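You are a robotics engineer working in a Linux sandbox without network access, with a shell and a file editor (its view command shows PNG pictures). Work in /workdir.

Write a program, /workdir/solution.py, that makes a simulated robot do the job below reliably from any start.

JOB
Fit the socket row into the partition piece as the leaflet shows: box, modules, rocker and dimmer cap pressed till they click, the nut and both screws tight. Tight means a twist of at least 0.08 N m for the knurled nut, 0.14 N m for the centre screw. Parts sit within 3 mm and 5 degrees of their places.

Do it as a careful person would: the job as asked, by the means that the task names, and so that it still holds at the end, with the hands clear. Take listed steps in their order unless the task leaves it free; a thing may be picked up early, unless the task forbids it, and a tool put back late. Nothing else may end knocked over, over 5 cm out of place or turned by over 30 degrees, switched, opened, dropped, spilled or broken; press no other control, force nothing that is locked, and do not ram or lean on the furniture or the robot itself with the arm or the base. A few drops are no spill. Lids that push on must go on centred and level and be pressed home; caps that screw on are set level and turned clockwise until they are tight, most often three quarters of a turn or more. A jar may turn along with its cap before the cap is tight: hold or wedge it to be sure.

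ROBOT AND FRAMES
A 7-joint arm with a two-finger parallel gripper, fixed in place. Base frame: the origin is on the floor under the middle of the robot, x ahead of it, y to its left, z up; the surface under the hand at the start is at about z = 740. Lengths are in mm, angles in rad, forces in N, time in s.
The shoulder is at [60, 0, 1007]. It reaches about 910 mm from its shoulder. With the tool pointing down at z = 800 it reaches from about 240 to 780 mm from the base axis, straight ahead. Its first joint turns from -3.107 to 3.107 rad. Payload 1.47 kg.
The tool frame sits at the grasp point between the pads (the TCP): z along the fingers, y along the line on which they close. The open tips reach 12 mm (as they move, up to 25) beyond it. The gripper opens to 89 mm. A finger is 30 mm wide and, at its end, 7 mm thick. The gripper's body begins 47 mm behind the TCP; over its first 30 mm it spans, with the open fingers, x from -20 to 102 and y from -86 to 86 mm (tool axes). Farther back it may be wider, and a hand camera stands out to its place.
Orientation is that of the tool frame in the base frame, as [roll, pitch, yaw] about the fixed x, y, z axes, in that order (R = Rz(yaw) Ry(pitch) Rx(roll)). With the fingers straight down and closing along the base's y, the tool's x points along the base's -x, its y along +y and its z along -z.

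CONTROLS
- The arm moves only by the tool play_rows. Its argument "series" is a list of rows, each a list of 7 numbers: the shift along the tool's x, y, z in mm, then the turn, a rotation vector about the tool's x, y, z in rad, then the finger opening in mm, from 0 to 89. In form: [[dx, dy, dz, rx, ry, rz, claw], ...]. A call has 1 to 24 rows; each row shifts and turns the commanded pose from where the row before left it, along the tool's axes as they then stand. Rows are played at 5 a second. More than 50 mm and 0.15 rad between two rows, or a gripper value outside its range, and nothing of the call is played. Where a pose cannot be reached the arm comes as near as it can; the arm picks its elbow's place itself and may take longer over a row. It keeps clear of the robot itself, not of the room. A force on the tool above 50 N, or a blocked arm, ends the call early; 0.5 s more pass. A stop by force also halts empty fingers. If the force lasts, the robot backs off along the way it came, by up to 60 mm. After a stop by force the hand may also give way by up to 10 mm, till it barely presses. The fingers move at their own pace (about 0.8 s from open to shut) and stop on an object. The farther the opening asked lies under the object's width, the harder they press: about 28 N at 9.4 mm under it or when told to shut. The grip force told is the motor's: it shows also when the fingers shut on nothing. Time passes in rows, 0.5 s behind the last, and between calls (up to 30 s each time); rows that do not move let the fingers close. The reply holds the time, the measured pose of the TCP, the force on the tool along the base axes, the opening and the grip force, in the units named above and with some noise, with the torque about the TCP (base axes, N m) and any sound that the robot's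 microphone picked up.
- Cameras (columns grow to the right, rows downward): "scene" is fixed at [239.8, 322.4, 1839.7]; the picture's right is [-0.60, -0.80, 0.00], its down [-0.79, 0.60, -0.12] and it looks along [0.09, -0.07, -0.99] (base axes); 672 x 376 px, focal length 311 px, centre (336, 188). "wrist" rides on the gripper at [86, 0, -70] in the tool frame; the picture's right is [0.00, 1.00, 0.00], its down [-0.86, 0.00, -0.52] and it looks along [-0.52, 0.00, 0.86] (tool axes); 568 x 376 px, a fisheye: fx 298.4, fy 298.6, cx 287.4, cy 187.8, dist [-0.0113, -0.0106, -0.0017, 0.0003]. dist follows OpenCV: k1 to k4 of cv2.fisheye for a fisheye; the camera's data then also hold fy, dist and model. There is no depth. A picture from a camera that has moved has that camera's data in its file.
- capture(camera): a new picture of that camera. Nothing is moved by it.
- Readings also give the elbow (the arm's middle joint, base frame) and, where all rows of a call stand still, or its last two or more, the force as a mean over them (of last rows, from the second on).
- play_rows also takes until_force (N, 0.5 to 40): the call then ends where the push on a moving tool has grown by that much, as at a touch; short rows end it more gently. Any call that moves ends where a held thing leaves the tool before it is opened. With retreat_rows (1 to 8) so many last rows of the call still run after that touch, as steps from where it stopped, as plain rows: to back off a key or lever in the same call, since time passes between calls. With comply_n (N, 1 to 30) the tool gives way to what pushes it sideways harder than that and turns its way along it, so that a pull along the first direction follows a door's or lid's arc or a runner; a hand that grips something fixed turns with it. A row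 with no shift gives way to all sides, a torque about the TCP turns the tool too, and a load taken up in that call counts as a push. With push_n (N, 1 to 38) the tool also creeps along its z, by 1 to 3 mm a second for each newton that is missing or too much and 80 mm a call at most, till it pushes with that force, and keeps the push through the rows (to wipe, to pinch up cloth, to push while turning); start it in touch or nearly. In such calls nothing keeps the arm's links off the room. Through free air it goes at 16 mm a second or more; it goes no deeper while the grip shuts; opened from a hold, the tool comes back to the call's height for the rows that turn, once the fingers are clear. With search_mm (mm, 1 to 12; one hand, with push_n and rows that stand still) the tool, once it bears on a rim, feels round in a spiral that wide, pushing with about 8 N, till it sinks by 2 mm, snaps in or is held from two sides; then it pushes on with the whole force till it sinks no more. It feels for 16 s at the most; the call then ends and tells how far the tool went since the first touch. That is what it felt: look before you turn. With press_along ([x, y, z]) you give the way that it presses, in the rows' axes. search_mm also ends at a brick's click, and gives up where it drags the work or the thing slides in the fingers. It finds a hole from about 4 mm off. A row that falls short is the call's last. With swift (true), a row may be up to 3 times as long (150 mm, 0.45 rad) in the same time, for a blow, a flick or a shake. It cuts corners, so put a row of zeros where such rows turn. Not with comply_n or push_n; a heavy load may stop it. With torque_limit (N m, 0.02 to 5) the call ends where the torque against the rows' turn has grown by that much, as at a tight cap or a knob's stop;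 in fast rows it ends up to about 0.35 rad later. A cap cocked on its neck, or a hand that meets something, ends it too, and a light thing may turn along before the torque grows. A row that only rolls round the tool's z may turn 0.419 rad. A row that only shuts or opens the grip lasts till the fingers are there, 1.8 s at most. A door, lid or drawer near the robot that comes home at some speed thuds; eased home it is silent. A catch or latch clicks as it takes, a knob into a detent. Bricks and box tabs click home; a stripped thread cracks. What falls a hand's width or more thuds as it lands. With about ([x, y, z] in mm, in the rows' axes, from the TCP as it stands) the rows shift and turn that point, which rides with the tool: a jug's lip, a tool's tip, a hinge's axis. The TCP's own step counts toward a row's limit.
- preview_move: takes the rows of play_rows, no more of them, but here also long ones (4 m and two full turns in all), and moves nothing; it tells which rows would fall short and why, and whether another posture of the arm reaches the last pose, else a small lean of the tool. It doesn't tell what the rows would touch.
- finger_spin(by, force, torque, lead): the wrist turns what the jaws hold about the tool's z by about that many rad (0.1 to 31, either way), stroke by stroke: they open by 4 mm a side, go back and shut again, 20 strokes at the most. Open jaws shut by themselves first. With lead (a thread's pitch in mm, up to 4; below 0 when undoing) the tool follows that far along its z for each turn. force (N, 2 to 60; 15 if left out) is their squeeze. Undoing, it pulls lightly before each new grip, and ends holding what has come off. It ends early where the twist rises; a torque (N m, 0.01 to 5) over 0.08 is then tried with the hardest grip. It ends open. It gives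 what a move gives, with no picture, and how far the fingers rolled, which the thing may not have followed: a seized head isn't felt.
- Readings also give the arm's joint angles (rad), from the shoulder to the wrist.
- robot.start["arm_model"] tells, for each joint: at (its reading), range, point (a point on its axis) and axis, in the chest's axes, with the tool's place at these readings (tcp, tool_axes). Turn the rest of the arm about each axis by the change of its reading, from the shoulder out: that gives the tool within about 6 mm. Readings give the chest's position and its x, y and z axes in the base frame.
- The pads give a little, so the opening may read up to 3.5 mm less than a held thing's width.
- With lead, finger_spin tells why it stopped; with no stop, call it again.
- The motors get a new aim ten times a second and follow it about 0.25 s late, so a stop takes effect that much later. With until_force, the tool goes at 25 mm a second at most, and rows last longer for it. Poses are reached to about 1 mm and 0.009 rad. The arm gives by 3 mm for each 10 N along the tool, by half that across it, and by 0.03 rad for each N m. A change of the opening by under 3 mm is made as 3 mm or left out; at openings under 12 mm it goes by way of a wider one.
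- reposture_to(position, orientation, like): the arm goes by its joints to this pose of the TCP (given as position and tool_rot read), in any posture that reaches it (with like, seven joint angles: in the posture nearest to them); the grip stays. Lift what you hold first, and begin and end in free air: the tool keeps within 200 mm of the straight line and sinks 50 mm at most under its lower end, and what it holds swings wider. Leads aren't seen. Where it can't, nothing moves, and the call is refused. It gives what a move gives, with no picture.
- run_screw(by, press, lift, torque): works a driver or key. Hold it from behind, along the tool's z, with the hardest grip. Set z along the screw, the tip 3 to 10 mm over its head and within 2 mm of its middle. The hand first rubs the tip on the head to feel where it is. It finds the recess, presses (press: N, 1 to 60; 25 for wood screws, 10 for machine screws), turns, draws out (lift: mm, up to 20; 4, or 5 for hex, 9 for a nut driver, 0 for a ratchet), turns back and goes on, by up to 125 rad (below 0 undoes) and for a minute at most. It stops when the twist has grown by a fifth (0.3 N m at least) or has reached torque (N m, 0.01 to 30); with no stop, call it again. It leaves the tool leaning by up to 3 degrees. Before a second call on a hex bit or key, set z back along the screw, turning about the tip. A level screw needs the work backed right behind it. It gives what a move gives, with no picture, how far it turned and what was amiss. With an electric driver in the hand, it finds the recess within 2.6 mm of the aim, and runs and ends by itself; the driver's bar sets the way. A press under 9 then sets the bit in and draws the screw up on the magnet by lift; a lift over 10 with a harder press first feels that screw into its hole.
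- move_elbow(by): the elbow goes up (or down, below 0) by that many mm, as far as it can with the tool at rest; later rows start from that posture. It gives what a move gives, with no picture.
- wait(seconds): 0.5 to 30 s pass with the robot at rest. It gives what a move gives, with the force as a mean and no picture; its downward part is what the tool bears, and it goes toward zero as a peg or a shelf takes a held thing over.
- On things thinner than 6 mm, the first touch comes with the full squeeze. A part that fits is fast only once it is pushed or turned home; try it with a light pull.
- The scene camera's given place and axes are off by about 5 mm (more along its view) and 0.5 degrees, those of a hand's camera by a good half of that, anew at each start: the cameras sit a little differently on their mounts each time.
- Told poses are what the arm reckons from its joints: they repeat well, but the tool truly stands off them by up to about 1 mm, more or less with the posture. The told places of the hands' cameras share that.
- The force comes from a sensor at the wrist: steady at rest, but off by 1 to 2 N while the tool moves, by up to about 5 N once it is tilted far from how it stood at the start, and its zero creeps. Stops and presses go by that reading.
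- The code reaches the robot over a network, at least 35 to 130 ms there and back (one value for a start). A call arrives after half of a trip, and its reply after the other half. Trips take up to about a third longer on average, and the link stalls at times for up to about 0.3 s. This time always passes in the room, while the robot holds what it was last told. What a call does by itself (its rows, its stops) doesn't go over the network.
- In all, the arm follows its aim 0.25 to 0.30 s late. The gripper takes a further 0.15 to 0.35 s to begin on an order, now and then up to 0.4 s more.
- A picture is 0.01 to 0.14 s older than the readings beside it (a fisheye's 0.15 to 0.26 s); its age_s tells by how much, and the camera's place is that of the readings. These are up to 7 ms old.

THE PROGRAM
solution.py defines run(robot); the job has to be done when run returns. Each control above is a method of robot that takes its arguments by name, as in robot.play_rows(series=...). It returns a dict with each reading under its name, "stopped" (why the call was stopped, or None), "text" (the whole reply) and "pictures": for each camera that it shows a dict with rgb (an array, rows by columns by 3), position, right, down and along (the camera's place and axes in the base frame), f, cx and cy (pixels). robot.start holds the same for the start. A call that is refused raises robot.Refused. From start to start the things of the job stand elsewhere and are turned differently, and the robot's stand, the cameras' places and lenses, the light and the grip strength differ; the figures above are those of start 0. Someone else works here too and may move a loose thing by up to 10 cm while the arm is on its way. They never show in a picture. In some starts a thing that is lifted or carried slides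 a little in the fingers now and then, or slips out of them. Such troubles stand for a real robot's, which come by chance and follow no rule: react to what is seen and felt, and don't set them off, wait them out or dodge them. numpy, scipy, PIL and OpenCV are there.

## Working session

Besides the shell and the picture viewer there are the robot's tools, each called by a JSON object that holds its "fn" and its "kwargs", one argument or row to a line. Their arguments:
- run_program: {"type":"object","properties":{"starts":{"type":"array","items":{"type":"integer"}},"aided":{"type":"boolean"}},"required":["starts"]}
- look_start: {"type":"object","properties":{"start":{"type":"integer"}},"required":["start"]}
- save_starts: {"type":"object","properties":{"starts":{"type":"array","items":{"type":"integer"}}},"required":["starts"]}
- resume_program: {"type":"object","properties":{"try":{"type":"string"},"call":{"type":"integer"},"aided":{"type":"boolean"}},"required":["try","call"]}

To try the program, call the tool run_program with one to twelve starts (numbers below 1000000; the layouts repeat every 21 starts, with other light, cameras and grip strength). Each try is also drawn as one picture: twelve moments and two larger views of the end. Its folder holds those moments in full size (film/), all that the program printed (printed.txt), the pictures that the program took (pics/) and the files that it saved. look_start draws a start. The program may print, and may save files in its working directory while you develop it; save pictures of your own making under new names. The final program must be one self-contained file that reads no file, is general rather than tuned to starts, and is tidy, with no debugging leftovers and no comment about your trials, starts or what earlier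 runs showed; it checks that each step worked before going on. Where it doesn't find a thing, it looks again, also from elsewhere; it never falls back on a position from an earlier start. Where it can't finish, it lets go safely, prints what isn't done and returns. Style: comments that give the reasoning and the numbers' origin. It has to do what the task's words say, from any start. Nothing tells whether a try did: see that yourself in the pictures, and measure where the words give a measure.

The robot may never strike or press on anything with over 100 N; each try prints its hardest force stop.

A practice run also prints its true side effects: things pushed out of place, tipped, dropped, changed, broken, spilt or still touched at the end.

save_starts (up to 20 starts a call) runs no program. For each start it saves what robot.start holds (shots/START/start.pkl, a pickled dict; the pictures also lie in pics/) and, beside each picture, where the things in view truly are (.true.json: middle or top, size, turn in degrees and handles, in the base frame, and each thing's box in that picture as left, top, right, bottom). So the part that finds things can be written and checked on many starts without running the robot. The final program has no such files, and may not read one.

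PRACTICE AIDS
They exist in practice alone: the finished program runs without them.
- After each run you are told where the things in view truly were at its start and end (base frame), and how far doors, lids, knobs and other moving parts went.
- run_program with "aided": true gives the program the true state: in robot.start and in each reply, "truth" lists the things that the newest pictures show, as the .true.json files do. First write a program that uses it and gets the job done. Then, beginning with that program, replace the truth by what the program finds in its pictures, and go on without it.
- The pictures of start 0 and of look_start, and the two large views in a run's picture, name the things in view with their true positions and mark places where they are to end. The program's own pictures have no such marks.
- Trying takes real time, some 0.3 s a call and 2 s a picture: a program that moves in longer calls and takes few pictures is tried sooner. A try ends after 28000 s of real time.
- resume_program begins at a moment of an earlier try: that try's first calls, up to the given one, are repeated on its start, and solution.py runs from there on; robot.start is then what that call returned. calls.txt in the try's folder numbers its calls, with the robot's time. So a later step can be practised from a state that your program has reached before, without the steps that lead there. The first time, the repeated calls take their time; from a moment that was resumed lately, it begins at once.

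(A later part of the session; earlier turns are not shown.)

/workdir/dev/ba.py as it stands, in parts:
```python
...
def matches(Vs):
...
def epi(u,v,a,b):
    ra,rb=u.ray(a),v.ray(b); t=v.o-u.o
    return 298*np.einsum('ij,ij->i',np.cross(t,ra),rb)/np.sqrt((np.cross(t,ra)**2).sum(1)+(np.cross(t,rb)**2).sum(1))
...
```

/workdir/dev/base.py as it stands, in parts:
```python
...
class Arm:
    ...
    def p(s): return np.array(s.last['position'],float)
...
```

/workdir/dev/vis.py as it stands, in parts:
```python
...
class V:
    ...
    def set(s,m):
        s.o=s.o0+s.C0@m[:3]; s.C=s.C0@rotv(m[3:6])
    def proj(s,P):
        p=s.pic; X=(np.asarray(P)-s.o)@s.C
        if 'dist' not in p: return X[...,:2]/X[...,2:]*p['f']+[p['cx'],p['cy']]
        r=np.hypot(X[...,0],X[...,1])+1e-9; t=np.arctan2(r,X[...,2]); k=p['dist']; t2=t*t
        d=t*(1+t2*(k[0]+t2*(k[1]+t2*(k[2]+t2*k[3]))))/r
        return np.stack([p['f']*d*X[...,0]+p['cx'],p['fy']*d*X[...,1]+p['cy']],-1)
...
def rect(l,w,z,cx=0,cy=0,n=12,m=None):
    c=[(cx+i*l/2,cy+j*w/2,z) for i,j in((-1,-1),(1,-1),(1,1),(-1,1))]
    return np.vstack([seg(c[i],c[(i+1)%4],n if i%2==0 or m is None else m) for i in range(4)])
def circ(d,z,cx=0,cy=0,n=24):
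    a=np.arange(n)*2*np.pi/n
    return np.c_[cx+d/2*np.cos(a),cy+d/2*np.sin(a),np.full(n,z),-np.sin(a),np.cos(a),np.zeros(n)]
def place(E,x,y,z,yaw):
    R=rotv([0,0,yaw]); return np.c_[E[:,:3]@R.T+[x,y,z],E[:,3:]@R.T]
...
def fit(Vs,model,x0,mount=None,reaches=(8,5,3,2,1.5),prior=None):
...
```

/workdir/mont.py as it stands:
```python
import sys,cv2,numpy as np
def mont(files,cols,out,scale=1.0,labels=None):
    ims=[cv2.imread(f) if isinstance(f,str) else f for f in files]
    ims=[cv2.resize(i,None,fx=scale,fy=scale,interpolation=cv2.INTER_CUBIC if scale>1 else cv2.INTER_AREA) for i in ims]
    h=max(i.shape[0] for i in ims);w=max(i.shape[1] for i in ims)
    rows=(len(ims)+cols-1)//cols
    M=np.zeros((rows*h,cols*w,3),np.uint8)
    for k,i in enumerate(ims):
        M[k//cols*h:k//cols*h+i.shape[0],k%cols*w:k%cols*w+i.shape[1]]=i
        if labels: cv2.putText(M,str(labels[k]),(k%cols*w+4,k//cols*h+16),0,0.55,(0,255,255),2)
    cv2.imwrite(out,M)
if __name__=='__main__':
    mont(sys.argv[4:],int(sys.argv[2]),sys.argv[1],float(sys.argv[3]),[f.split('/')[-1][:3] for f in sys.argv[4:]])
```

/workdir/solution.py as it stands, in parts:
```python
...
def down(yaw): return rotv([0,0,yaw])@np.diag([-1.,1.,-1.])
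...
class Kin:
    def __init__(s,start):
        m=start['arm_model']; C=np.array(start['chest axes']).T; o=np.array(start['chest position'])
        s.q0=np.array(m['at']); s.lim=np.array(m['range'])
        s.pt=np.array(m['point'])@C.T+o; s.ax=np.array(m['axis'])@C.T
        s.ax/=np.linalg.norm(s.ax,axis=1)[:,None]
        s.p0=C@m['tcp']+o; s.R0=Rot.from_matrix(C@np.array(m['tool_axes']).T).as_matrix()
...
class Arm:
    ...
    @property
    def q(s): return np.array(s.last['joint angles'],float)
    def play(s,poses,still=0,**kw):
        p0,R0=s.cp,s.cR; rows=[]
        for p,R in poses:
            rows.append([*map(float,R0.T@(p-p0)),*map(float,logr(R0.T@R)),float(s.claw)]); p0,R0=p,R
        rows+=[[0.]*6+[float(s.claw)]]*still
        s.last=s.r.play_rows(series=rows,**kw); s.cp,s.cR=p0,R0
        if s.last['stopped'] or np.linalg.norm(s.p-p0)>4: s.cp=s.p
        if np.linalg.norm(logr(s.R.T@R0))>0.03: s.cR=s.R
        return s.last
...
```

```bash
cd /workdir
cd dev; python3 -c "
from vis import *
from mont import mont
L=pickle.load(open('../runs/012_start10/log.pkl','rb'))['log']
def c(e,z=2.2,h=90): return cv2.resize(e['pic']['rgb'][188-h:188+h,287-h:287+h,::-1],None,fx=z,fy=z,interpolation=cv2.INTER_CUBIC)
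I=[0,1,3,4,6,7,9,10,12,13,16,19,20,22,25,27,28]
mont([c(L[i]) for i in I]+[cv2.resize(e['pic']['rgb'][:,100:476,::-1],(396,396)) for e in L[30:]],5,'../v/a.png',1,I+[30,31,32])
"
```

```text
(no output)
```

View /workdir/v/a.png

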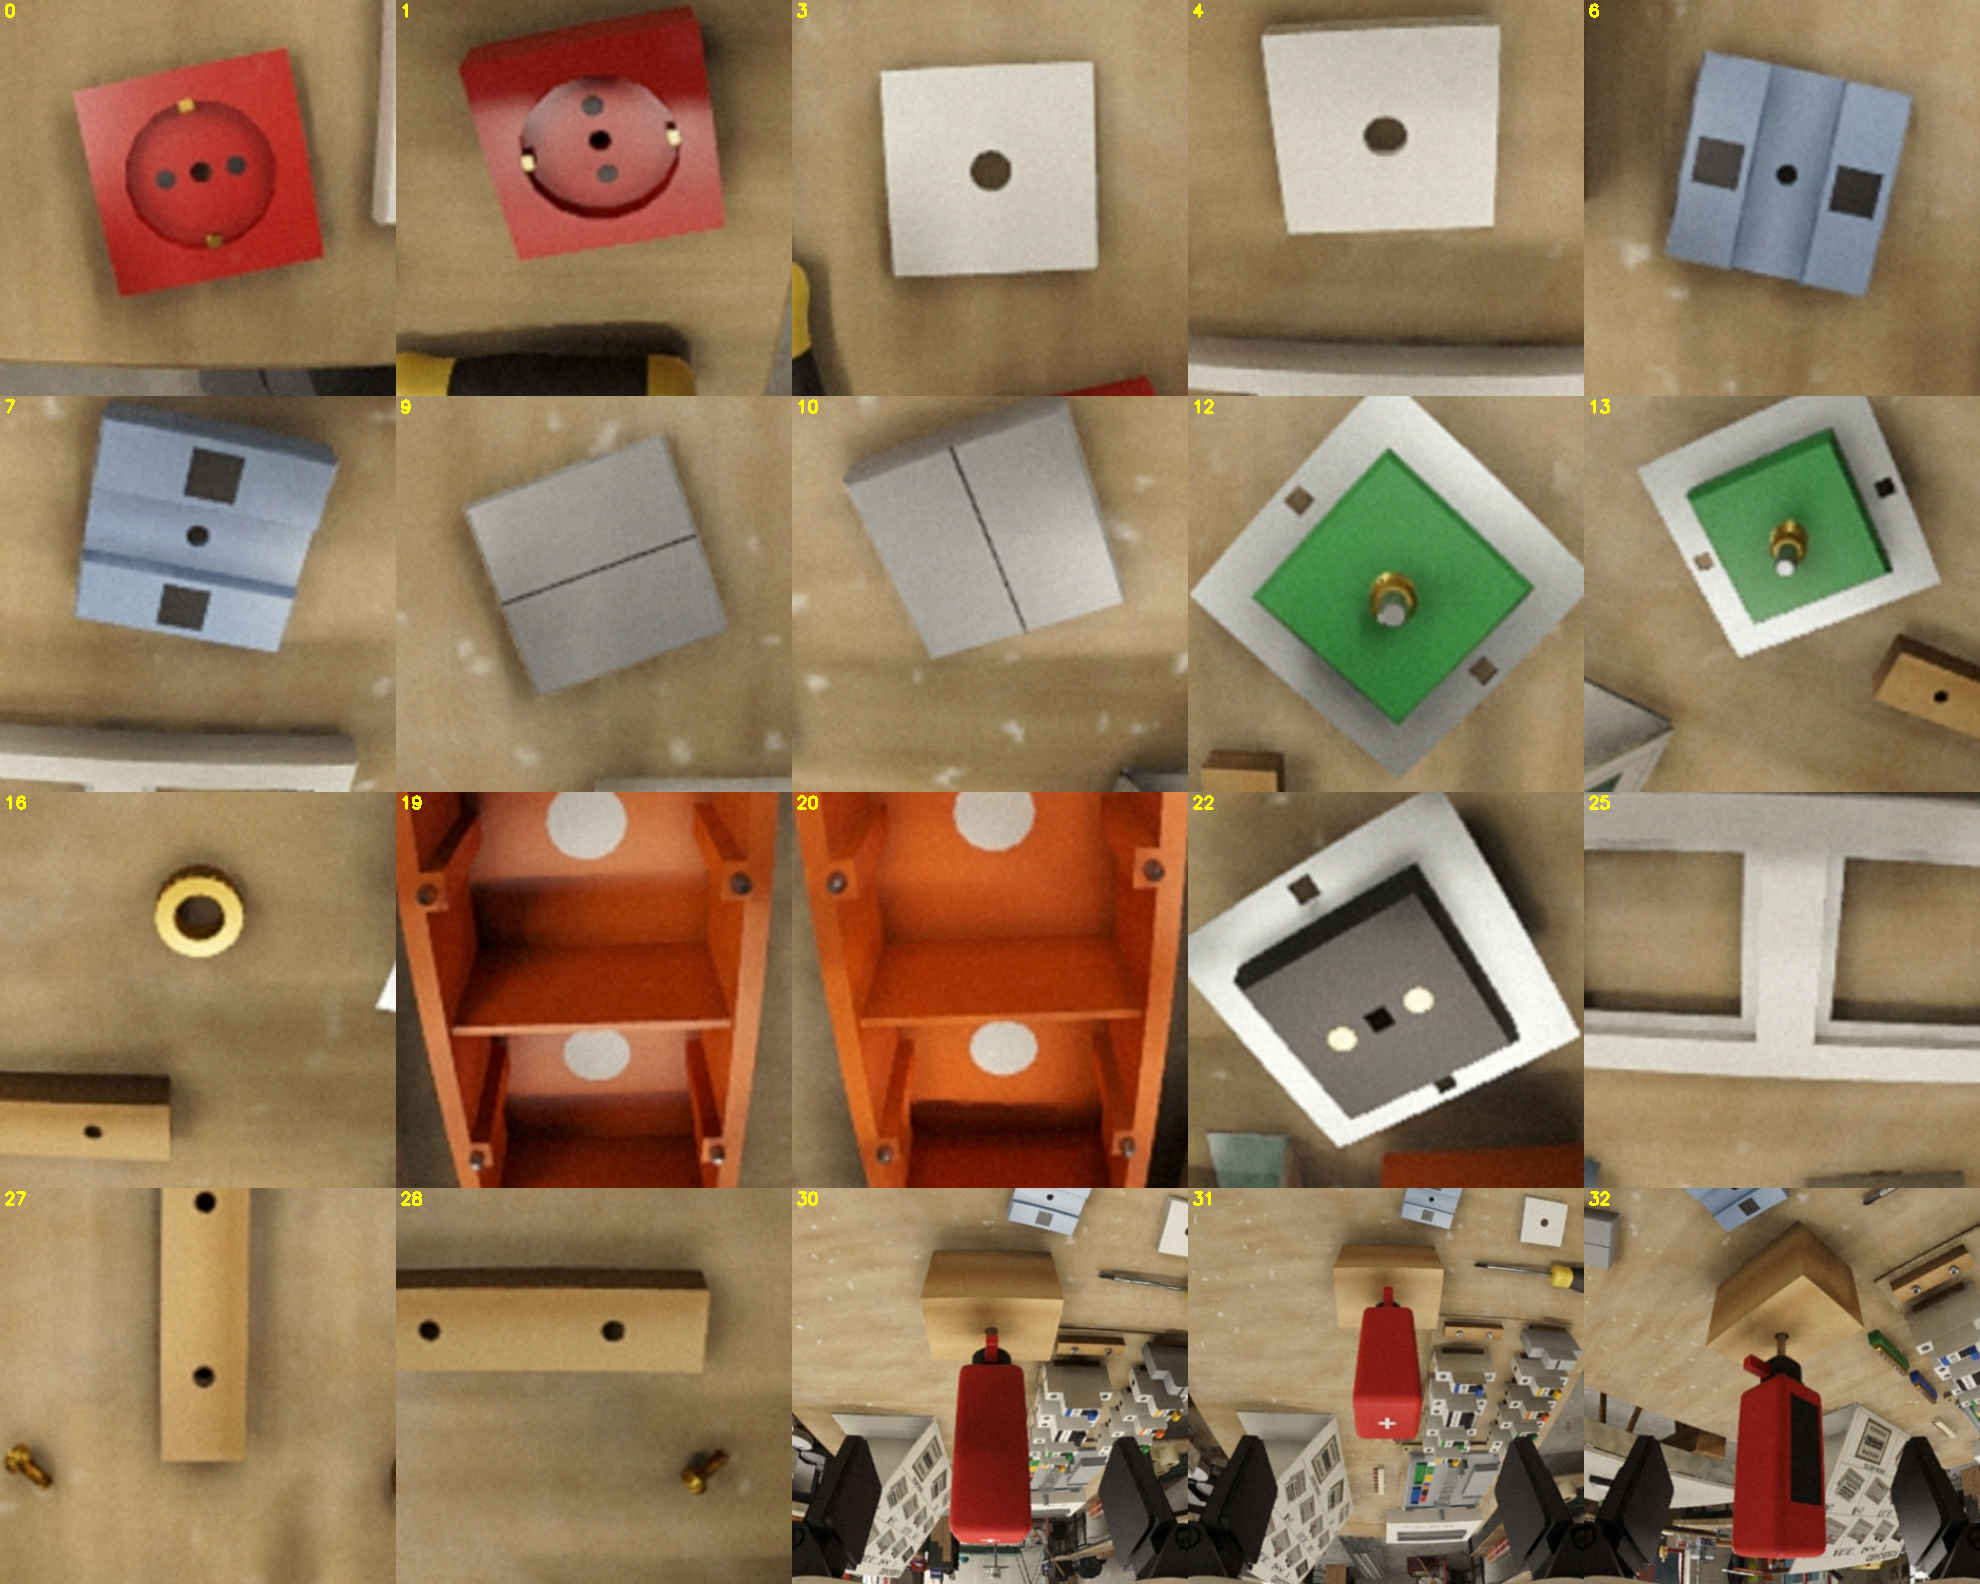

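```bash
cd /workdir/dev; cat > m2.py <<'E'
from vis import *
import ba
np.set_printoptions(precision=2,suppress=True,linewidth=200)
L=pickle.load(open('../runs/012_start10/log.pkl','rb'))['log']
Vs=[V(e['pic']) for e in L]; M=ba.matches(Vs)
def res(x):
    for v in Vs: v.set(x[:6]*[1,1,1,.001,.001,.001])
    return np.concatenate([ba.epi(Vs[i],Vs[j],a,b) for i,j,a,b in M])
r=least_squares(res,np.zeros(6),loss='soft_l1',f_scale=0.3); res(r.x); print(r.x,np.median(np.abs(r.fun)),len(r.fun))
T={t['name']:t for e in L for t in e['truth']}
ims=[]
def go(name,f,x0,c=None,yaw=None,idx=None):
    if c is None: c=T[name]['centre']; yaw=T[name]['yaw']
    W=[v for v,e in zip(Vs,L) if e['tag']==name] if idx is None else [Vs[i] for i in idx]
    model=lambda x: place(f(x[3:]),x[0],x[1],740,x[2]/100)
    x,e,n=fit(W,model,[c[0],c[1],np.radians(yaw)*100,*x0],reaches=(4,3,2,1.5,1.5))
    print(name,c[:2],yaw,'->',x[:2],round(np.degrees(x[2]/100),1),x[3:],round(e,2),n)
    v=W[1]; im=cv2.resize(v.rgb[...,::-1],None,fx=3,fy=3,interpolation=cv2.INTER_CUBIC)
    for q in v.proj(model(x)[:,:3]): cv2.circle(im,tuple(int(k) for k in (q+.5)*3),1,(255,0,255),-1)
    ims.append(im[564-240:564+240,861-240:861+240])
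vs=np.vstack
go('socket cover',lambda p: vs([rect(p[0],p[0],p[1]),circ(p[2],p[1]),circ(p[3],p[4],n=12),circ(p[5],p[4],p[6],0,n=10),circ(p[5],p[4],-p[6],0,n=10)]),[55,15,39,5.5,9,5,9.5])
go('data cover',lambda p: vs([rect(p[2],p[0],p[1],p[0]/2-p[2]/2),rect(p[2],p[0],p[1],-p[0]/2+p[2]/2),circ(p[3],p[4],n=12),rect(p[5],p[5],p[1],p[6],n=5),rect(p[5],p[5],p[1],-p[6],n=5)]),[55,14,17.5,5.5,9,12,18.5])
go('dimmer cover',lambda p: vs([rect(p[0],p[0],p[1]),circ(p[2],p[1])]),[55,9,11])
go('switch rocker',lambda p: vs([rect(p[0],p[0],p[1])]),[55,14])
go('power module',lambda p: vs([rect(p[0],p[0],p[1]),rect(p[2],p[2],p[3]),rect(p[4],p[4],p[1],0,p[5],n=4),rect(p[4],p[4],p[1],0,-p[5],n=4),rect(p[6],p[6],p[3],n=4),circ(p[7],p[3],p[8],n=10),circ(p[7],p[3],-p[8],n=10)]),[70,29,45,38,5,30,5,6,9.5])
go('dimmer module',lambda p: vs([rect(p[0],p[0],p[1]),rect(p[2],p[2],p[3]),circ(p[4],p[5],n=10)]),[70,29,45,38,6,60])
go('knurled nut',lambda p: vs([circ(p[0],p[1]),circ(p[2],p[1])]),[20,9,11])
go('cavity box',lambda p: vs([rect(p[0],p[1],p[2],n=60),rect(p[3],p[4],p[2],n=60),rect(p[5],58,p[6],n=0,m=10)[:,:]]+[circ(p[7],p[8],(i-1.5)*p[9]) for i in range(4)]+[circ(p[10],p[11],(i-1.5)*p[9],j*p[12],n=8) for i in range(4) for j in(-1,1)]),[286,73,47,277,63,1.6,46,20,2,71,4,49,30])
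go('four-way frame',lambda p: vs([rect(p[0],p[1],p[2],n=60)]+[rect(p[3],p[3],p[2],(i-1.5)*p[4]) for i in range(4)]+[rect(p[5],p[5],p[6],(i-1.5)*p[4]) for i in range(4)]),[294,81,12,56,71,48,7])
from mont import mont
mont(ims,5,'../v/a.png',0.8)
E
python3 m2.py
```

```text
[-0.04  0.78  1.52 -2.4  -1.94 -4.82] 0.4566941894523947 2370
socket cover [322.0, 221.0] 102.0 -> [321.04 220.03] 101.9 [55.22 12.79 38.46  5.31  6.92  5.03  9.5 ] 0.17 321
data cover [551.0, 238.0] -102.0 -> [550.52 237.06] -101.7 [53.63 12.29 16.93  5.37  7.28 11.96 18.03] 0.22 453
dimmer cover [418.0, 247.0] -87.0 -> [416.92 246.05] -87.4 [55.38  6.77 10.5 ] 0.14 222
switch rocker [666.0, 162.0] 110.0 -> [665.69 160.9 ] 110.3 [52.37 12.63] 0.18 141
power module [395.0, -350.0] 32.0 -> [ 394.85 -351.12] 32.1 [70.49 25.77 42.32 36.01  5.35 30.1   5.16  5.98  9.51] 0.15 471
dimmer module [662.0, -453.0] -43.0 -> [ 661.9 -454.7] -42.6 [70.17 25.85 42.6  37.03  4.02 57.59] 0.27 326
knurled nut [509.0, -477.0] 117.0 -> [ 508.21 -477.52] 95.9 [154.27   1.69  13.35] 0.27 69
cavity box [355.0, -136.0] -87.0 -> [ 354.52 -137.8 ] -87.3 [298.73  76.87  38.13 298.71  65.57   0.    41.7   19.96   1.86  71.37   2.09  47.79  30.27] 0.24 1434
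four-way frame [453.0, 127.0] -2.0 -> [452.76 125.7 ] -1.9 [292.74  79.36  10.34  56.05  71.14  46.93   5.03] 0.19 1664
```

View /workdir/v/a.png

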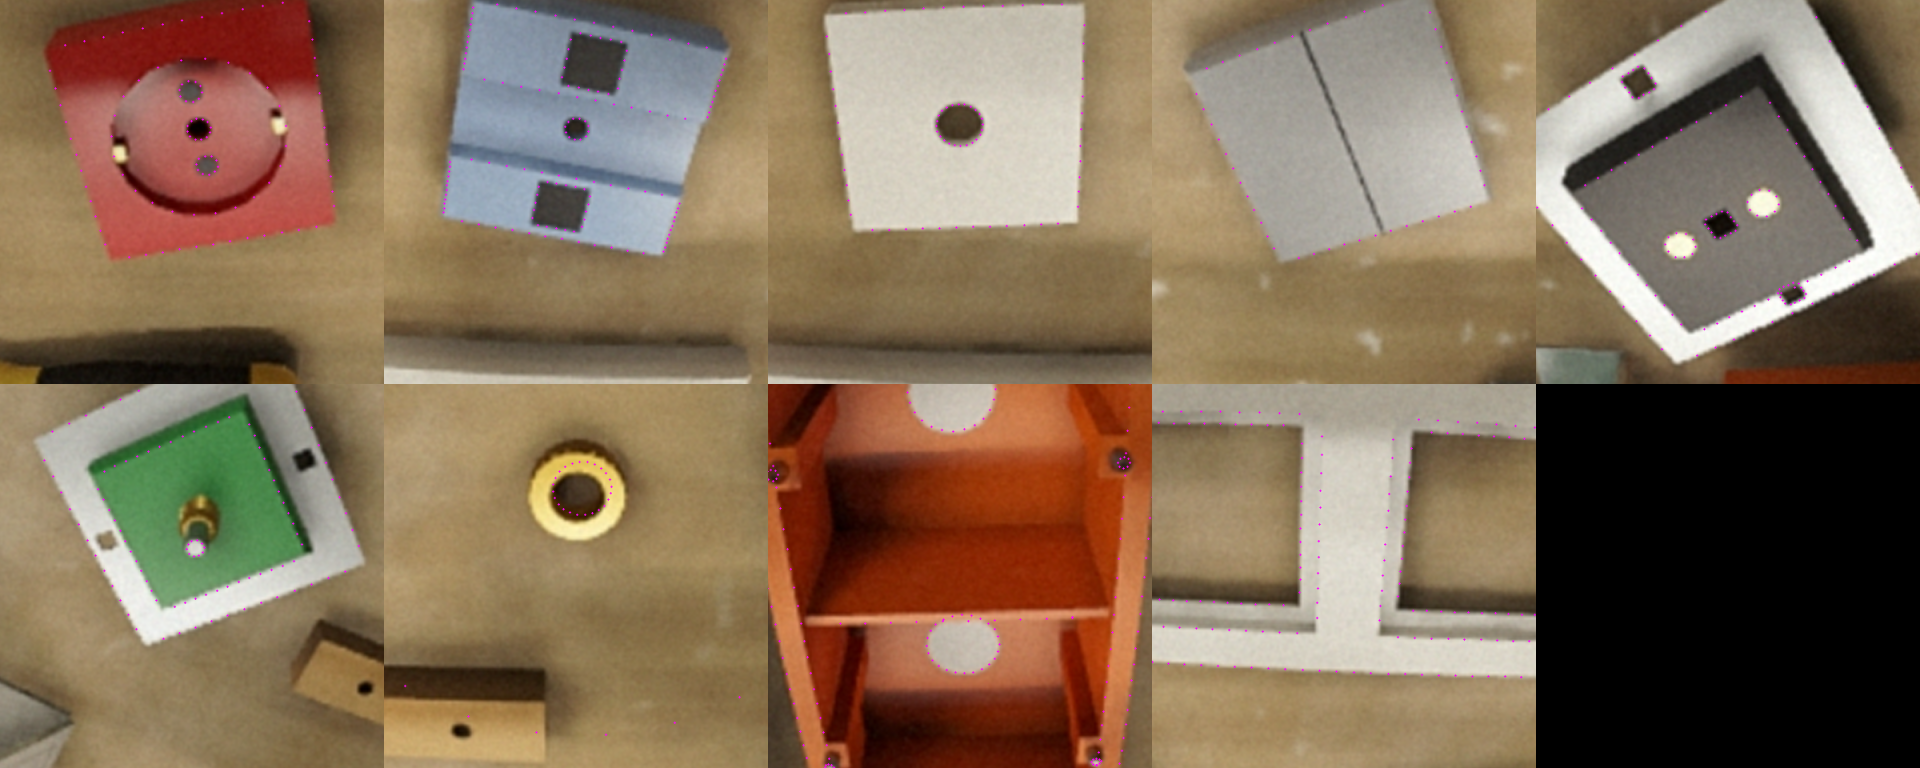

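```bash
mkdir -p /workdir/src; cd /workdir/src; cat > a_arm.py <<'E'
import cv2
import numpy as np
from scipy.spatial.transform import Rotation

UP = np.array([0., 0., 1.])
DEG = np.pi / 180


class Trouble(Exception):
    """A step did not work; whoever catches it tries again or gives up."""


# ---------------------------------------------------------------- poses (4 x 4 matrices, mm)

def pose(p=(0, 0, 0), turn=(0, 0, 0)):
    T = np.eye(4)
    T[:3, :3] = cv2.Rodrigues(np.asarray(turn, float))[0]
    T[:3, 3] = p
    return T


def flat(x, y, z, yaw=0.):
    return pose((x, y, z), (0, 0, yaw))


def inv(T):
    out = np.eye(4)
    out[:3, :3] = T[:3, :3].T
    out[:3, 3] = -T[:3, :3].T @ T[:3, 3]
    return out


def apply(T, points):
    return np.asarray(points, float) @ T[:3, :3].T + T[:3, 3]


def turn_of(T):
    return Rotation.from_matrix(T[:3, :3]).as_rotvec()


def yaw_of(T):
    return np.arctan2(T[1, 0], T[0, 0])


def lean_of(T):
    """Angle between a pose's z and the vertical, up or down."""
    return np.arccos(min(1., abs(T[2, 2])))


def raised(T, dz):
    return pose((0, 0, dz)) @ T


def wrap(angle, period=2 * np.pi):
    return (angle + period / 2) % period - period / 2


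def norm(v):
    return float(np.linalg.norm(v))


def between(A, B, share):
    T = A @ pose(turn=turn_of(inv(A) @ B) * share)
    T[:3, 3] = A[:3, 3] + (B[:3, 3] - A[:3, 3]) * share
    return T


# A level pose times DOWN is the tool pointing down, its camera on the pose's +x side.
DOWN = pose(turn=(np.pi, 0, 0))


def tip(opening):
    """How far the fingertips reach beyond the TCP: they swing on links of 55 mm, which
    stand straight at an opening of 19 mm (measured by touching the bench)."""
    return 25.3 - 55 + np.sqrt(55 ** 2 - (opening / 2 - 9.5) ** 2)


# ---------------------------------------------------------------- the arm

class Chain:
    """The arm's kinematics, from the model that the robot tells at the start."""

    def __init__(self, start):
        model = start["arm_model"]
        chest = np.eye(4)
        chest[:3, :3] = np.array(start["chest axes"]).T
        chest[:3, 3] = start["chest position"]
        self.at, self.range = np.array(model["at"]), np.array(model["range"])
        self.points = apply(chest, model["point"])
        self.axes = np.array(model["axis"]) @ chest[:3, :3].T
        self.axes /= np.linalg.norm(self.axes, axis=1)[:, None]
        self.tool = chest @ pose(model["tcp"], Rotation.from_matrix(np.array(model["tool_axes"]).T).as_rotvec())
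        self.shoulder = self.points[0]

    def forward(self, q):
        """The tool's pose, and a point on each joint's axis and that axis."""
        R, t, points, axes = np.eye(3), np.zeros(3), [], []
        for point, axis, angle in zip(self.points, self.axes, q - self.at):
            points.append(R @ point + t)
            axes.append(R @ axis)
            R = R @ cv2.Rodrigues(axis * angle)[0]
            t = points[-1] - R @ point
        T = np.eye(4)
        T[:3, :3], T[:3, 3] = R, t
        return T @ self.tool, np.array(points), np.array(axes)

    def polar(self, T):
        x, y = T[:2, 3] - self.shoulder[:2]
        return np.hypot(x, y), np.arctan2(y, x)

    def solve(self, T, near=None):
        """Joints for a pose with the elbow on top (third joint at 0), or None. Margins are
        kept to the joints' ends and to the stretched arm, where it would follow badly."""
        bearing = self.polar(T)[1]
        heading = np.arctan2(T[0, 1], -T[1, 1])
        q = np.array([bearing, 0.3, 0, 1.6, 0, 1.2, wrap(bearing - heading)] if near is None else near, float)
        q[2] = 0
        free = [0, 1, 3, 4, 5, 6]
        for _ in range(30):
            now, points, axes = self.forward(q)
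            error = np.r_[(T[:3, 3] - now[:3, 3]) / 300, now[:3, :3] @ turn_of(inv(now) @ T)]
            if np.abs(error).max() < 1e-3:
                q[6] = wrap(q[6])
                inside = np.all((q > self.range[:, 0] + 0.12) & (q < self.range[:, 1] - 0.12))
                return q if inside and q[3] > 0.72 else None
            J = np.c_[np.cross(axes, now[:3, 3] - points) / 300, axes].T[:, free]
            step = J.T @ np.linalg.solve(J @ J.T + 1e-3 * np.eye(6), error)
            q[free] += step * min(1, 0.5 / np.abs(step).max())
        return None


class Arm:
    """Turns poses into rows. Rows count from the commanded pose, so that one is tracked."""

    def __init__(self, robot):
        self.robot, self.chain = robot, Chain(robot.start)
        self.reply, self.heard = robot.start, ""
        self.aim, self.opening = self.pose, 89.

    @property
    def pose(self):
        return pose(self.reply["position"], Rotation.from_euler("xyz", self.reply["tool_rot"]).as_rotvec())

    @property
    def joints(self):
        return np.array(self.reply["joint angles"])

    @property
    def width(self):
        return self.reply["width"]

    @property
    def force(self):
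        return np.array(self.reply["contact_force"])

    def call(self, control, **arguments):
        try:
            self.reply = getattr(self.robot, control)(**arguments)
        except self.robot.Refused as refusal:
            raise Trouble(f"{control} was refused: {refusal}")
        self.heard += self.reply["text"]
        trace(self, control, arguments)
        return self.reply["stopped"]

    def resync(self):
        """After a stop the commanded pose is where the tool got to."""
        self.aim = self.pose

    def play(self, poses, still=0, **options):
        """Go through the poses, then stand for some rows. Gives the reason of a stop, if any."""
        poses = list(poses)
        poses += [poses[-1] if poses else self.aim] * still
        for first in range(0, len(poses), 24):
            rows = []
            for T in poses[first:first + 24]:
                step = inv(self.aim) @ T
                rows.append([float(v) for v in (*step[:3, 3], *turn_of(step), self.opening)])
                self.aim = T
            stopped = self.call("play_rows", series=rows, **options)
            off = inv(self.aim) @ self.pose
            if norm(turn_of(off)) > 0.04:
                self.resync()
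            elif stopped or norm(off[:3, 3]) > 15:
                self.aim = self.aim.copy()
                self.aim[:3, 3] = self.reply["position"]
            if stopped:
                return stopped
        return None

    def line(self, T, step=40., still=0, **options):
        move = inv(self.aim) @ T
        count = int(max(1, np.ceil(norm(move[:3, 3]) / step), np.ceil(norm(turn_of(move)) / 0.13)))
        return self.play([between(self.aim, T, (i + 1) / count) for i in range(count)], still, **options)

    def grip(self, opening):
        self.opening = float(np.clip(opening, 0, 89))
        return self.play([], still=3)
E
cat > b_shapes.py <<'E'


# ---------------------------------------------------------------- shapes
# Sizes were measured in close pictures. A part's frame has its origin under its middle and
# its x along the row. An edge sample is: point, tangent, depth of the face under the edge.

def stroke(a, b, count, drop=0.):
    a, b = np.array(a, float), np.array(b, float)
    share = 0.06 + 0.88 * (np.arange(count)[:, None] + 0.5) / count
    return np.c_[a + (b - a) * share, np.tile((b - a) / norm(b - a), (count, 1)), np.full(count, drop)]


def rectangle(length, width, z, x=0., y=0., drop=0., pitch=3.):
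    corners = [(x + i * length / 2, y + j * width / 2, z) for i, j in ((-1, -1), (1, -1), (1, 1), (-1, 1))]
    return np.vstack([stroke(corners[i], corners[(i + 1) % 4], max(2, int((length, width)[i % 2] / pitch)), drop)
                      for i in range(4)])


def circle(diameter, z, x=0., y=0., drop=0.):
    a = np.linspace(0, 2 * np.pi, max(10, int(diameter * 1.3)), endpoint=False)
    return np.c_[x + diameter / 2 * np.cos(a), y + diameter / 2 * np.sin(a), 0 * a + z,
                 -np.sin(a), np.cos(a), 0 * a, 0 * a + drop]


def block(length, width, low, high, x=0., y=0.):
    """A solid: its middle's pose and its half sizes."""
    return pose((x, y, (low + high) / 2)), np.array([length, width, high - low]) / 2


def moved(T, solids):
    return [(T @ middle, half) for middle, half in solids]


def skin(solids, pitch):
    """Points on the solids' faces."""
    out = []
    for middle, half in solids:
        axes = [np.linspace(-h, h, int(np.ceil(2 * h / pitch)) + 1) for h in half]
        grid = np.stack(np.meshgrid(*axes), -1).reshape(-1, 3)
        out.append(apply(middle, grid[(np.abs(grid) > half - 1e-6).any(1)]))
    return np.vstack(out)


def clearance(points, solids):
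    """The least distance from points to solids, below 0 inside."""
    least = 1e3
    for middle, half in solids:
        beyond = np.abs((points - middle[:3, 3]) @ middle[:3, :3]) - half
        least = min(least, (np.linalg.norm(np.maximum(beyond, 0), axis=1) + np.minimum(beyond.max(1), 0)).min())
    return least


def hidden(eye, points, solids, grow=0.):
    """Which points have a solid between them and the eye."""
    out = np.zeros(len(points), bool)
    for middle, half in solids:
        start = (eye - middle[:3, 3]) @ middle[:3, :3]
        ray = (points - eye) @ middle[:3, :3] + 1e-9
        a, b = (-half - grow - start) / ray, (half + grow - start) / ray
        enter, leave = np.minimum(a, b).max(1), np.maximum(a, b).min(1)
        out |= (enter < leave) & (leave > 0) & (enter < 1)
    return out


class Shape:
    def __init__(self, edges, solids):
        self.edges, self.solids = np.vstack(edges), solids
        self.height = max(middle[2, 3] + half[2] for middle, half in solids)


PITCH = 71.                                  # from one place of the row to the next
PLACES = (np.arange(4) - 1.5) * PITCH
BOARD = 61.                                  # the partition's top over the bench
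SLOT = (282., 68.2)                          # its opening
PLATE, BLOCK_TOP, BLOCK = 28., 38., 42.      # a module's plate, and the block that stands on it
RIM = 46.                                    # the box's rim over its bottom
FRAME_TOP, LEDGE = 12., 7.                   # the frame's face, and the ledge that bears the covers
COVER, COVER_FLOOR = 55., 9.                 # a cover's side, and the floor that bears its screw


def module(*marks, extra=()):
    return Shape([rectangle(70, 70, PLATE), rectangle(BLOCK, BLOCK, BLOCK_TOP, drop=10),
                  rectangle(5, 5, PLATE, y=30), rectangle(5, 5, PLATE, y=-30), *marks],
                 [block(70, 70, PLATE - 1.5, PLATE), block(BLOCK, BLOCK, 0, BLOCK_TOP), *extra])


SHAPES = {
    "partition": Shape(
        [rectangle(340, 150, BOARD, drop=12, pitch=6), rectangle(*SLOT, BOARD, drop=12, pitch=6)],
        [block(340, 41, BOARD - 12, BOARD, y=s * 54.6) for s in (-1, 1)]
        + [block(29, 150, BOARD - 12, BOARD, x=s * 155.5) for s in (-1, 1)]
        + [block(340, 34, 0, BOARD - 12, y=s * 57) for s in (-1, 1)]),
    "box": Shape(
        [rectangle(286, 73, RIM, pitch=4)] + [circle(20, 2, x) for x in PLACES]
        + [circle(3.5, RIM + 2, x, s * 30) for x in PLACES for s in (-1, 1)],
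        [block(286, 5, 0, RIM, y=s * 34) for s in (-1, 1)] + [block(4, 73, 0, RIM, x=s * 141) for s in (-1, 1)]
        + [block(2, 64, 0, RIM, x=x) for x in (-PITCH, 0, PITCH)]),
    "power module": module(rectangle(5, 5, BLOCK_TOP), circle(6, BLOCK_TOP, 9.5), circle(6, BLOCK_TOP, -9.5)),
    "data module": module(rectangle(5, 5, BLOCK_TOP), rectangle(12, 12, BLOCK_TOP, 14),
                          rectangle(12, 12, BLOCK_TOP, -14)),
    "switch module": module(rectangle(14, 24, BLOCK_TOP)),
    "dimmer module": module(extra=[block(10, 10, BLOCK_TOP, 60)]),
    "frame": Shape(
        [rectangle(294, 81, FRAME_TOP, drop=12, pitch=4)] + [rectangle(47, 47, LEDGE, x, pitch=4) for x in PLACES]
        + [rectangle(56, 56, FRAME_TOP, x, drop=5, pitch=4) for x in PLACES],
        [block(294, 12.5, 0, FRAME_TOP, y=s * 34.25) for s in (-1, 1)]
        + [block(15, 81, 0, FRAME_TOP, x=x) for x in (-PITCH, 0, PITCH)]
        + [block(12.5, 81, 0, FRAME_TOP, x=s * 140.75) for s in (-1, 1)]),
    "socket cover": Shape(
        [rectangle(COVER, COVER, 15, drop=15), circle(38.5, 15, drop=6), circle(5.3, COVER_FLOOR),
         circle(5, COVER_FLOOR, 9.5), circle(5, COVER_FLOOR, -9.5)],
        [block(COVER, COVER, 0, COVER_FLOOR)] + [block(COVER, 8, 0, 15, y=s * 23.5) for s in (-1, 1)]
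        + [block(8, COVER, 0, 15, x=s * 23.5) for s in (-1, 1)]),
    "data cover": Shape(
        [rectangle(17.5, COVER, 14, s * 18.75, drop=5) for s in (-1, 1)]
        + [rectangle(12, 12, 14, s * 18, pitch=2) for s in (-1, 1)] + [circle(5.3, COVER_FLOOR)],
        [block(COVER, COVER, 0, COVER_FLOOR)] + [block(17.5, COVER, 0, 14, s * 18.75) for s in (-1, 1)]),
    "rocker": Shape([rectangle(COVER, COVER, 14, drop=14)], [block(COVER, COVER, 0, 14)]),
    "dimmer cover": Shape([rectangle(COVER, COVER, 9, drop=9), circle(10.6, 9)], [block(COVER, COVER, 0, 9)]),
    "nut": Shape([circle(20, 9, drop=9), circle(11, 9)], [block(20, 20, 0, 9)]),
    "cap": Shape([circle(35, 22, drop=22), circle(27, 22)], [block(36, 36, 0, 22)]),
}


def fingers(opening):
    """The fingers in the tool's frame. Their outline was felt against an edge: 7 mm thick at
    the tip, 14 up to 40 mm from it, then widening to the knuckle."""
    end = tip(opening)
    return [block(30, thick - inner, end - far, end - near, y=side * (opening / 2 + (thick + inner) / 2))
            for side in (-1, 1)
            for inner, thick, near, far in ((0, 7, 0, 10), (0, 14, 10, 40), (0, 19, 40, 46), (0, 26, 46, 52),
                                            (0, 43, 52, 75))]


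def hand_body(opening):
    """The gripper's body, its camera and the wrist's last link, as the task gives them."""
    return [block(40, opening + 84, -77, -47), block(82, 50, -110, -47, x=61), block(90, 100, -250, -77)]
E
cat > c_vision.py <<'E'


# ---------------------------------------------------------------- pictures

class View:
    """A picture and its camera. mount is the error of the told camera pose, in its own axes."""

    def __init__(self, picture, tool=None, opening=0.):
        self.data, self.tool = picture, tool
        self.rgb = cv2.GaussianBlur(picture["rgb"].astype(np.float32), (0, 0), 0.6)
        axes = np.array([picture["right"], picture["down"], picture["along"]]).T
        self.told = self.camera = pose(picture["position"], Rotation.from_matrix(axes).as_rotvec())
        self.fingers = [] if tool is None else moved(tool, fingers(opening))

    def mounted(self, mount):
        self.camera = self.told @ mount
        return self

    @property
    def eye(self):
        return self.camera[:3, 3]

    def project(self, points):
        data = self.data
        x, y, z = np.moveaxis((points - self.eye) @ self.camera[:3, :3], -1, 0)
        if "dist" in data:
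            radius = np.hypot(x, y) + 1e-9
            angle = np.arctan2(radius, z)
            scale = angle * np.polyval([*data["dist"][::-1], 1], angle ** 2) / radius
        else:
            scale = 1 / np.maximum(z, 1e-3)
        return np.stack([data["f"] * scale * x + data["cx"], data.get("fy", data["f"]) * scale * y + data["cy"]], -1)

    def inside(self, pixels):
        """Within the picture, and within the fisheye's round field, which ends at 315 px."""
        height, width = self.rgb.shape[:2]
        u, v = pixels[..., 0], pixels[..., 1]
        good = (u > 4) & (u < width - 5) & (v > 4) & (v < height - 5)
        if "dist" in self.data:
            good &= (np.hypot(u - self.data["cx"], v - self.data["cy"]) < 305) & (v < height - 16)
        return good

    def sample(self, pixels, image=None):
        pixels = pixels.astype(np.float32)
        return cv2.remap(self.rgb if image is None else image, pixels[..., 0], pixels[..., 1], cv2.INTER_CUBIC)

    def sees(self, points, blockers=()):
        return (self.inside(self.project(points)) & ~hidden(self.eye, points, self.fingers, 1.5)
                & ~hidden(self.eye, points, blockers, 0.5))

    def edges(self, shape, T, reach, blockers):
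        """Look for the shape's edges within reach pixels of where pose T puts them. Gives the
        samples that should show, the edge's pixel and normal at each, and which were found."""
        points = apply(T, shape.edges[:, :3])
        pixels = self.project(points)
        along = self.project(points + shape.edges[:, 3:6] @ T[:3, :3].T) - pixels
        along /= np.linalg.norm(along, axis=1)[:, None] + 1e-9
        normal = along[:, ::-1] * [1, -1]
        shown = self.sees(points, blockers) & ~hidden(self.eye, points, moved(T, shape.solids), -0.4)
        # A side face seen almost edge-on puts a second edge right next to the one sought.
        foot = points - shape.edges[:, 6:] * T[:3, 2]
        side = ((self.project(foot) - pixels) * normal).sum(1)
        shown &= ~((side > 0.4) & (side < 3.5))
        if not shown.any():
            return shown, pixels[shown], normal[shown], shown[shown]
        pixels, along, normal = pixels[shown], along[shown], normal[shown]
        offsets = np.arange(-reach - 0.75, reach + 0.76, 0.25)
        line = pixels[:, None] + offsets[:, None] * normal[:, None]
        profile = sum(self.sample(line + k * along[:, None]) for k in (-1, 0, 1)) / 3
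        slope = np.linalg.norm(profile[:, 4:] - profile[:, :-4], axis=2)
        before, here, after, offsets = slope[:, :-2], slope[:, 1:-1], slope[:, 2:], offsets[3:-3]
        # Of the peaks the nearest fairly strong one is taken, so strength counts by its root.
        merit = ((here >= before) & (here > after)) * np.sqrt(here) * np.exp(-0.5 * (offsets / reach) ** 2)
        best = np.arange(len(pixels)), merit.argmax(1)
        a, b, c = before[best], here[best], after[best]
        offset = offsets[best[1]] + 0.125 * np.clip((a - c) / np.minimum(a - 2 * b + c, -1e-6), -1, 1)
        return shown, pixels + offset[:, None] * normal, normal, (merit[best] > 0) & (b > 4)


def settle(residuals, x, spread, pixel):
    """Robust least squares: residuals in pixels, x drawn toward 0 as far as spread says."""
    for _ in range(4):
        r = residuals(x)
        J = np.stack([(residuals(x + step) - r) / 1e-3 for step in np.diag(spread * 1e-3)], 1)
        # Neighbouring samples share their errors, so four of them count as one.
        weight = 0.25 / (pixel ** 2 + r ** 2)
        x = x - spread * np.linalg.solve(J.T @ (J * weight[:, None]) + np.eye(len(x)), J.T @ (weight * r) + x / spread)
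    return x


# How far a pose may be from its guess: x, y, z in mm and turns about them in rad.
LYING = np.array([15, 15, 0.7, 0.002, 0.002, 0.3])
LOOSE = np.array([4, 4, 4, 0.08, 0.08, 0.08])
MOUNT = np.array([2.5, 2.5, 5, 0.005, 0.005, 0.005])


class Fit:
    """The pose that lays a shape's edges on those of the pictures. With mount (the guess and
    its spread) the camera's mount is fitted along with it. share is the part of the edges that
    should show and were found within a pixel."""

    def __init__(self, shape, guess, views, spread=LYING, reach=6., blockers=(), mount=None):
        middle = pose((0, 0, shape.height))

        def place(x):
            if mount:
                self.mount = mount[0] @ pose(x[6:9], x[9:])
                for view in views:
                    view.mounted(self.mount)
            return guess @ middle @ pose(x[:3], x[3:6]) @ inv(middle)

        def residuals(x):
            points = apply(place(x), shape.edges[:, :3])
            return np.concatenate([((view.project(points[shown][found]) - pixels[found]) * normal[found]).sum(1)
                                   for view, (shown, pixels, normal, found) in zip(views, seen)])

        spread = np.r_[spread, mount[1]] if mount else spread
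        x = np.zeros(len(spread))
        for reach in (reach, max(2., reach * 0.7), max(2., reach * 0.45), 2., 1.5):
            seen = [view.edges(shape, place(x), reach, blockers) for view in views]
            x = settle(residuals, x, spread, reach / 5)
        r = np.abs(residuals(x))
        self.pose, self.count = place(x), sum(shown.sum() for shown, *_ in seen)
        self.share = (r < 0.8).sum() / max(self.count, 1)
        self.miss = np.median(r) if len(r) else 9.
        trace_fit(self, shape, views, seen)

    def good(self, share=0.6):
        return self.count >= 20 and self.share >= share
E
cat > ../dev/trace.py <<'E'
import pickle as _pk, re as _re, os as _os
np.set_printoptions(precision=2, suppress=True, linewidth=200)
_LOG = open('trace.txt', 'w') if _os.path.basename(_os.getcwd()) not in ('dev', 'workdir', 'src') else open(_os.devnull, 'w')
_N = [0]
_VIEWS = []
_DRAW = [True]
def say(*a):
    print(*a, file=_LOG, flush=True)
def trace(arm, control, arguments):
    _N[0] += 1
    r = arm.reply
    extra = [l for l in r['text'].split('\n') if not _re.match(r'(time_s|position|tool_rot|contact_force|moment|width|grasp_force|joint|elbow|chest)', l)]
    opt = {k: v for k, v in arguments.items() if k != 'series'}
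    say('  #%d' % _N[0], control if control != 'play_rows' else 'rows%d' % len(arguments['series']), opt or '', 't', r['time_s'], r['position'], 'F', r['contact_force'], 'w', r['width'], r['grasp_force'], 'j3 %.2f' % r['joint angles'][2], ' | '.join(extra)[:400])
_FITS = [0]
def trace_fit(fit, shape, views, seen):
    if not _DRAW[0] or len(views) > 1: return
    _FITS[0] += 1
    v = views[0]; shown, pixels, normal, found = seen[0]
    im = cv2.resize(v.data['rgb'][..., ::-1], None, fx=2, fy=2, interpolation=cv2.INTER_CUBIC)
    P = v.project(apply(fit.pose, shape.edges[shown, :3]))
    for q, p, n, f in zip(P, pixels, normal, found):
        ok = f and abs((q - p) @ n) < 0.8
        cv2.circle(im, tuple(int(k) for k in (q + .5) * 2), 1, (0, 255, 0) if ok else (255, 0, 255), -1)
    name = [k for k, s in SHAPES.items() if s is shape]
    cv2.imwrite('fit%03d_%s.jpg' % (_FITS[0], name[0].replace(' ', '_') if name else 'x'), im)
    say('   fit', _FITS[0], name, fit.pose[:3, 3], turn_of(fit.pose) / DEG, 'share %.2f n %d miss %.2f' % (fit.share, fit.count, fit.miss))
def keep(view, tag, truth=None):
    _N[0] += 1
    _VIEWS.append(dict(pic=view.data, tool=view.tool, opening=getattr(view, 'opening', 0), camera=view.camera, tag=tag, call=_N[0], truth=truth))
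    say('  #%d' % _N[0], 'capture', len(_VIEWS) - 1, tag)
def dump(**more):
    _pk.dump(dict(views=_VIEWS, **more), open('views.pkl', 'wb'))
E
cd ..; cat > build.sh <<'E'
#!/bin/bash
# build.sh main.py : development build with tracing
cd /workdir; cat src/[a-y]_*.py dev/trace.py "$@" > solution.py
E
chmod +x build.sh
cat > dev/t1.py <<'E'
def run(robot):
    arm=Arm(robot); T={t['name']:t for t in robot.start['truth']}
    def snap(tag):
        r=robot.capture(camera='wrist'); v=View(r['pictures']['wrist'],arm.pose,arm.width); v.opening=arm.width; keep(v,tag,r['truth']); return v
    def go(X):
        q0,q1=arm.joints,arm.chain.solve(X); A=arm.aim
        n=int(max(abs(q1[6]-q0[6])/0.11,abs(q1[0]-q0[0])/0.1,norm(X[:3,3]-A[:3,3])/35,norm(turn_of(inv(A)@X))/0.1))+1
        if abs(q1[6]-q0[6])<2.5: return arm.line(X,still=2)
        P=[]
        for i in range(1,n+1):
            M=arm.chain.forward(q0+(q1-q0)*i/n)[0]; M[:3,3]=A[:3,3]+(X[:3,3]-A[:3,3])*i/n; P.append(M)
        arm.play(P+[X],2)
    c=flat(495,-110,740,-np.pi/2)
    go(raised(c,270)@flat(0,0,0,np.pi/2)@DOWN)
    arm.call('move_elbow',by=100); arm.resync()
    for y in (-130,-45,45,130):
        go(raised(c,190)@flat(0,0,0,(90+y)*DEG)@DOWN); snap('roll')
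    for x in (-110,110):
        go(raised(c,190)@flat(x,0,0,np.pi/2)@DOWN); snap('shift')
    go(raised(c,190)@flat(0,-55,0,np.pi/2)@DOWN); arm.grip(20)
    for y,z in ((-55,BOARD),(55,BOARD),(0,0)):
        X=raised(c,z+tip(20))@flat(0,y,0,np.pi/2)@DOWN
        arm.line(raised(X,80-z)); arm.line(raised(X,5)); arm.line(raised(X,-5),step=1,until_force=3); say('touch',arm.pose[2,3]-tip(20)); arm.line(raised(X,80-z))
    go(raised(c,270)@flat(0,0,0,np.pi/2)@DOWN)
    dump()
E
./build.sh dev/t1.py
```

```text
(no output)
```

{"fn": "run_program", "kwargs": {
  "starts": [10],
  "aided": true
}}

```text
start 10: the program crashed; ended at 3 s after 2 calls; force stops 0; side effects: none; picture: runs/013_start10/film.png
truly, at the start (base frame, mm): four-way frame middle [453.0, 127.0, 746.0], turned -2.0 degrees; socket cover middle [322.0, 221.0, 747.0], turned 102.0 degrees; data cover middle [551.0, 238.0, 747.0], turned -102.0 degrees; dimmer cover middle [418.0, 247.0, 744.0], turned -87.0 degrees; cavity box middle [355.0, -136.0, 765.0], turned -87.0 degrees; power module middle [395.0, -350.0, 759.0], turned 32.0 degrees; data module middle [317.0, -460.0, 759.0], turned -98.0 degrees; switch module middle [425.0, -489.0, 759.0], turned -104.0 degrees; dimmer module middle [662.0, -453.0, 770.0], turned -43.0 degrees; switch rocker middle [666.0, 162.0, 747.0], turned 110.0 degrees; knurled nut middle [509.0, -477.0, 744.0], turned 117.0 degrees; dimmer cap middle [617.0, -158.0, 751.0], turned 140.0 degrees; centre screw middle [272.0, -234.0, 744.0], turned 106.0 degrees; electric cross screwdriver middle [595.0, 329.0, 899.0], turned 0.0 degrees; way bar (green end pushed in: it drives in; red: o middle [595.0, 324.0, 848.0], slid to 5.0 (shut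 -5.0, open 5.0); cross screwdriver middle [393.0, 312.0, 755.0], turned 1.0 degrees
truly, at the end (base frame, mm): four-way frame middle [453.0, 127.0, 746.0], turned -2.0 degrees; socket cover middle [322.0, 221.0, 747.0], turned 102.0 degrees; data cover middle [551.0, 238.0, 747.0], turned -102.0 degrees; dimmer cover middle [418.0, 247.0, 744.0], turned -87.0 degrees; cavity box middle [355.0, -136.0, 765.0], turned -87.0 degrees; power module middle [395.0, -350.0, 759.0], turned 32.0 degrees; data module middle [317.0, -460.0, 759.0], turned -98.0 degrees; switch module middle [425.0, -489.0, 759.0], turned -104.0 degrees; dimmer module middle [662.0, -453.0, 770.0], turned -43.0 degrees; switch rocker middle [666.0, 162.0, 747.0], turned 110.0 degrees; knurled nut middle [509.0, -477.0, 744.0], turned 117.0 degrees; dimmer cap middle [617.0, -158.0, 751.0], turned 140.0 degrees; electric cross screwdriver middle [595.0, 329.0, 899.0], turned 0.0 degrees; way bar (green end pushed in: it drives in; red: o middle [595.0, 324.0, 848.0], slid to 5.0 (shut -5.0, open 5.0); socket row leaflet middle [785.0, -146.0, 873.0], turned -95.0 degrees; cross screwdriver middle [393.0, 312.0, 755.0], turned 1.0 degrees
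truly, parts that move: way bar (green end pushed in: it drives in; red: o slides from -5 (shut) to 5 (open) mm: 5 at the start, 5 to 5 on the way, 5 at the end
Traceback (most recent call last):
  File "solution.py", line 158, in call
    self.reply = getattr(self.robot, control)(**arguments)
                 ~~~~~~~~~~~~~~~~~~~~~~~~~~~~^^^^^^^^^^^^^
Refused: row 1 steps farther than a row can; nothing moved

During handling of the above exception, another exception occurred:

Traceback (most recent call last):
  File "solution.py", line 510, in run
    go(raised(c,270)@flat(0,0,0,np.pi/2)@DOWN)
    ~~^^^^^^^^^^^^^^^^^^^^^^^^^^^^^^^^^^^^^^^^
  File "solution.py", line 504, in go
    if abs(q1[6]-q0[6])<2.5: return arm.line(X,still=2)
                                    ~~~~~~~~^^^^^^^^^^^
  File "solution.py", line 193, in line
    return self.play([between(self.aim, T, (i + 1) / count) for i in range(count)], still, **options)
           ~~~~~~~~~^^^^^^^^^^^^^^^^^^^^^^^^^^^^^^^^^^^^^^^^^^^^^^^^^^^^^^^^^^^^^^^^^^^^^^^^^^^^^^^^^
  File "solution.py", line 179, in play
    stopped = self.call("play_rows", series=rows, **options)
  File "solution.py", line 160, in call
    raise Trouble(f"{control} was refused: {refusal}")
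<run_path>.Trouble: play_rows was refused: row 1 steps farther than a row can; nothing moved
```

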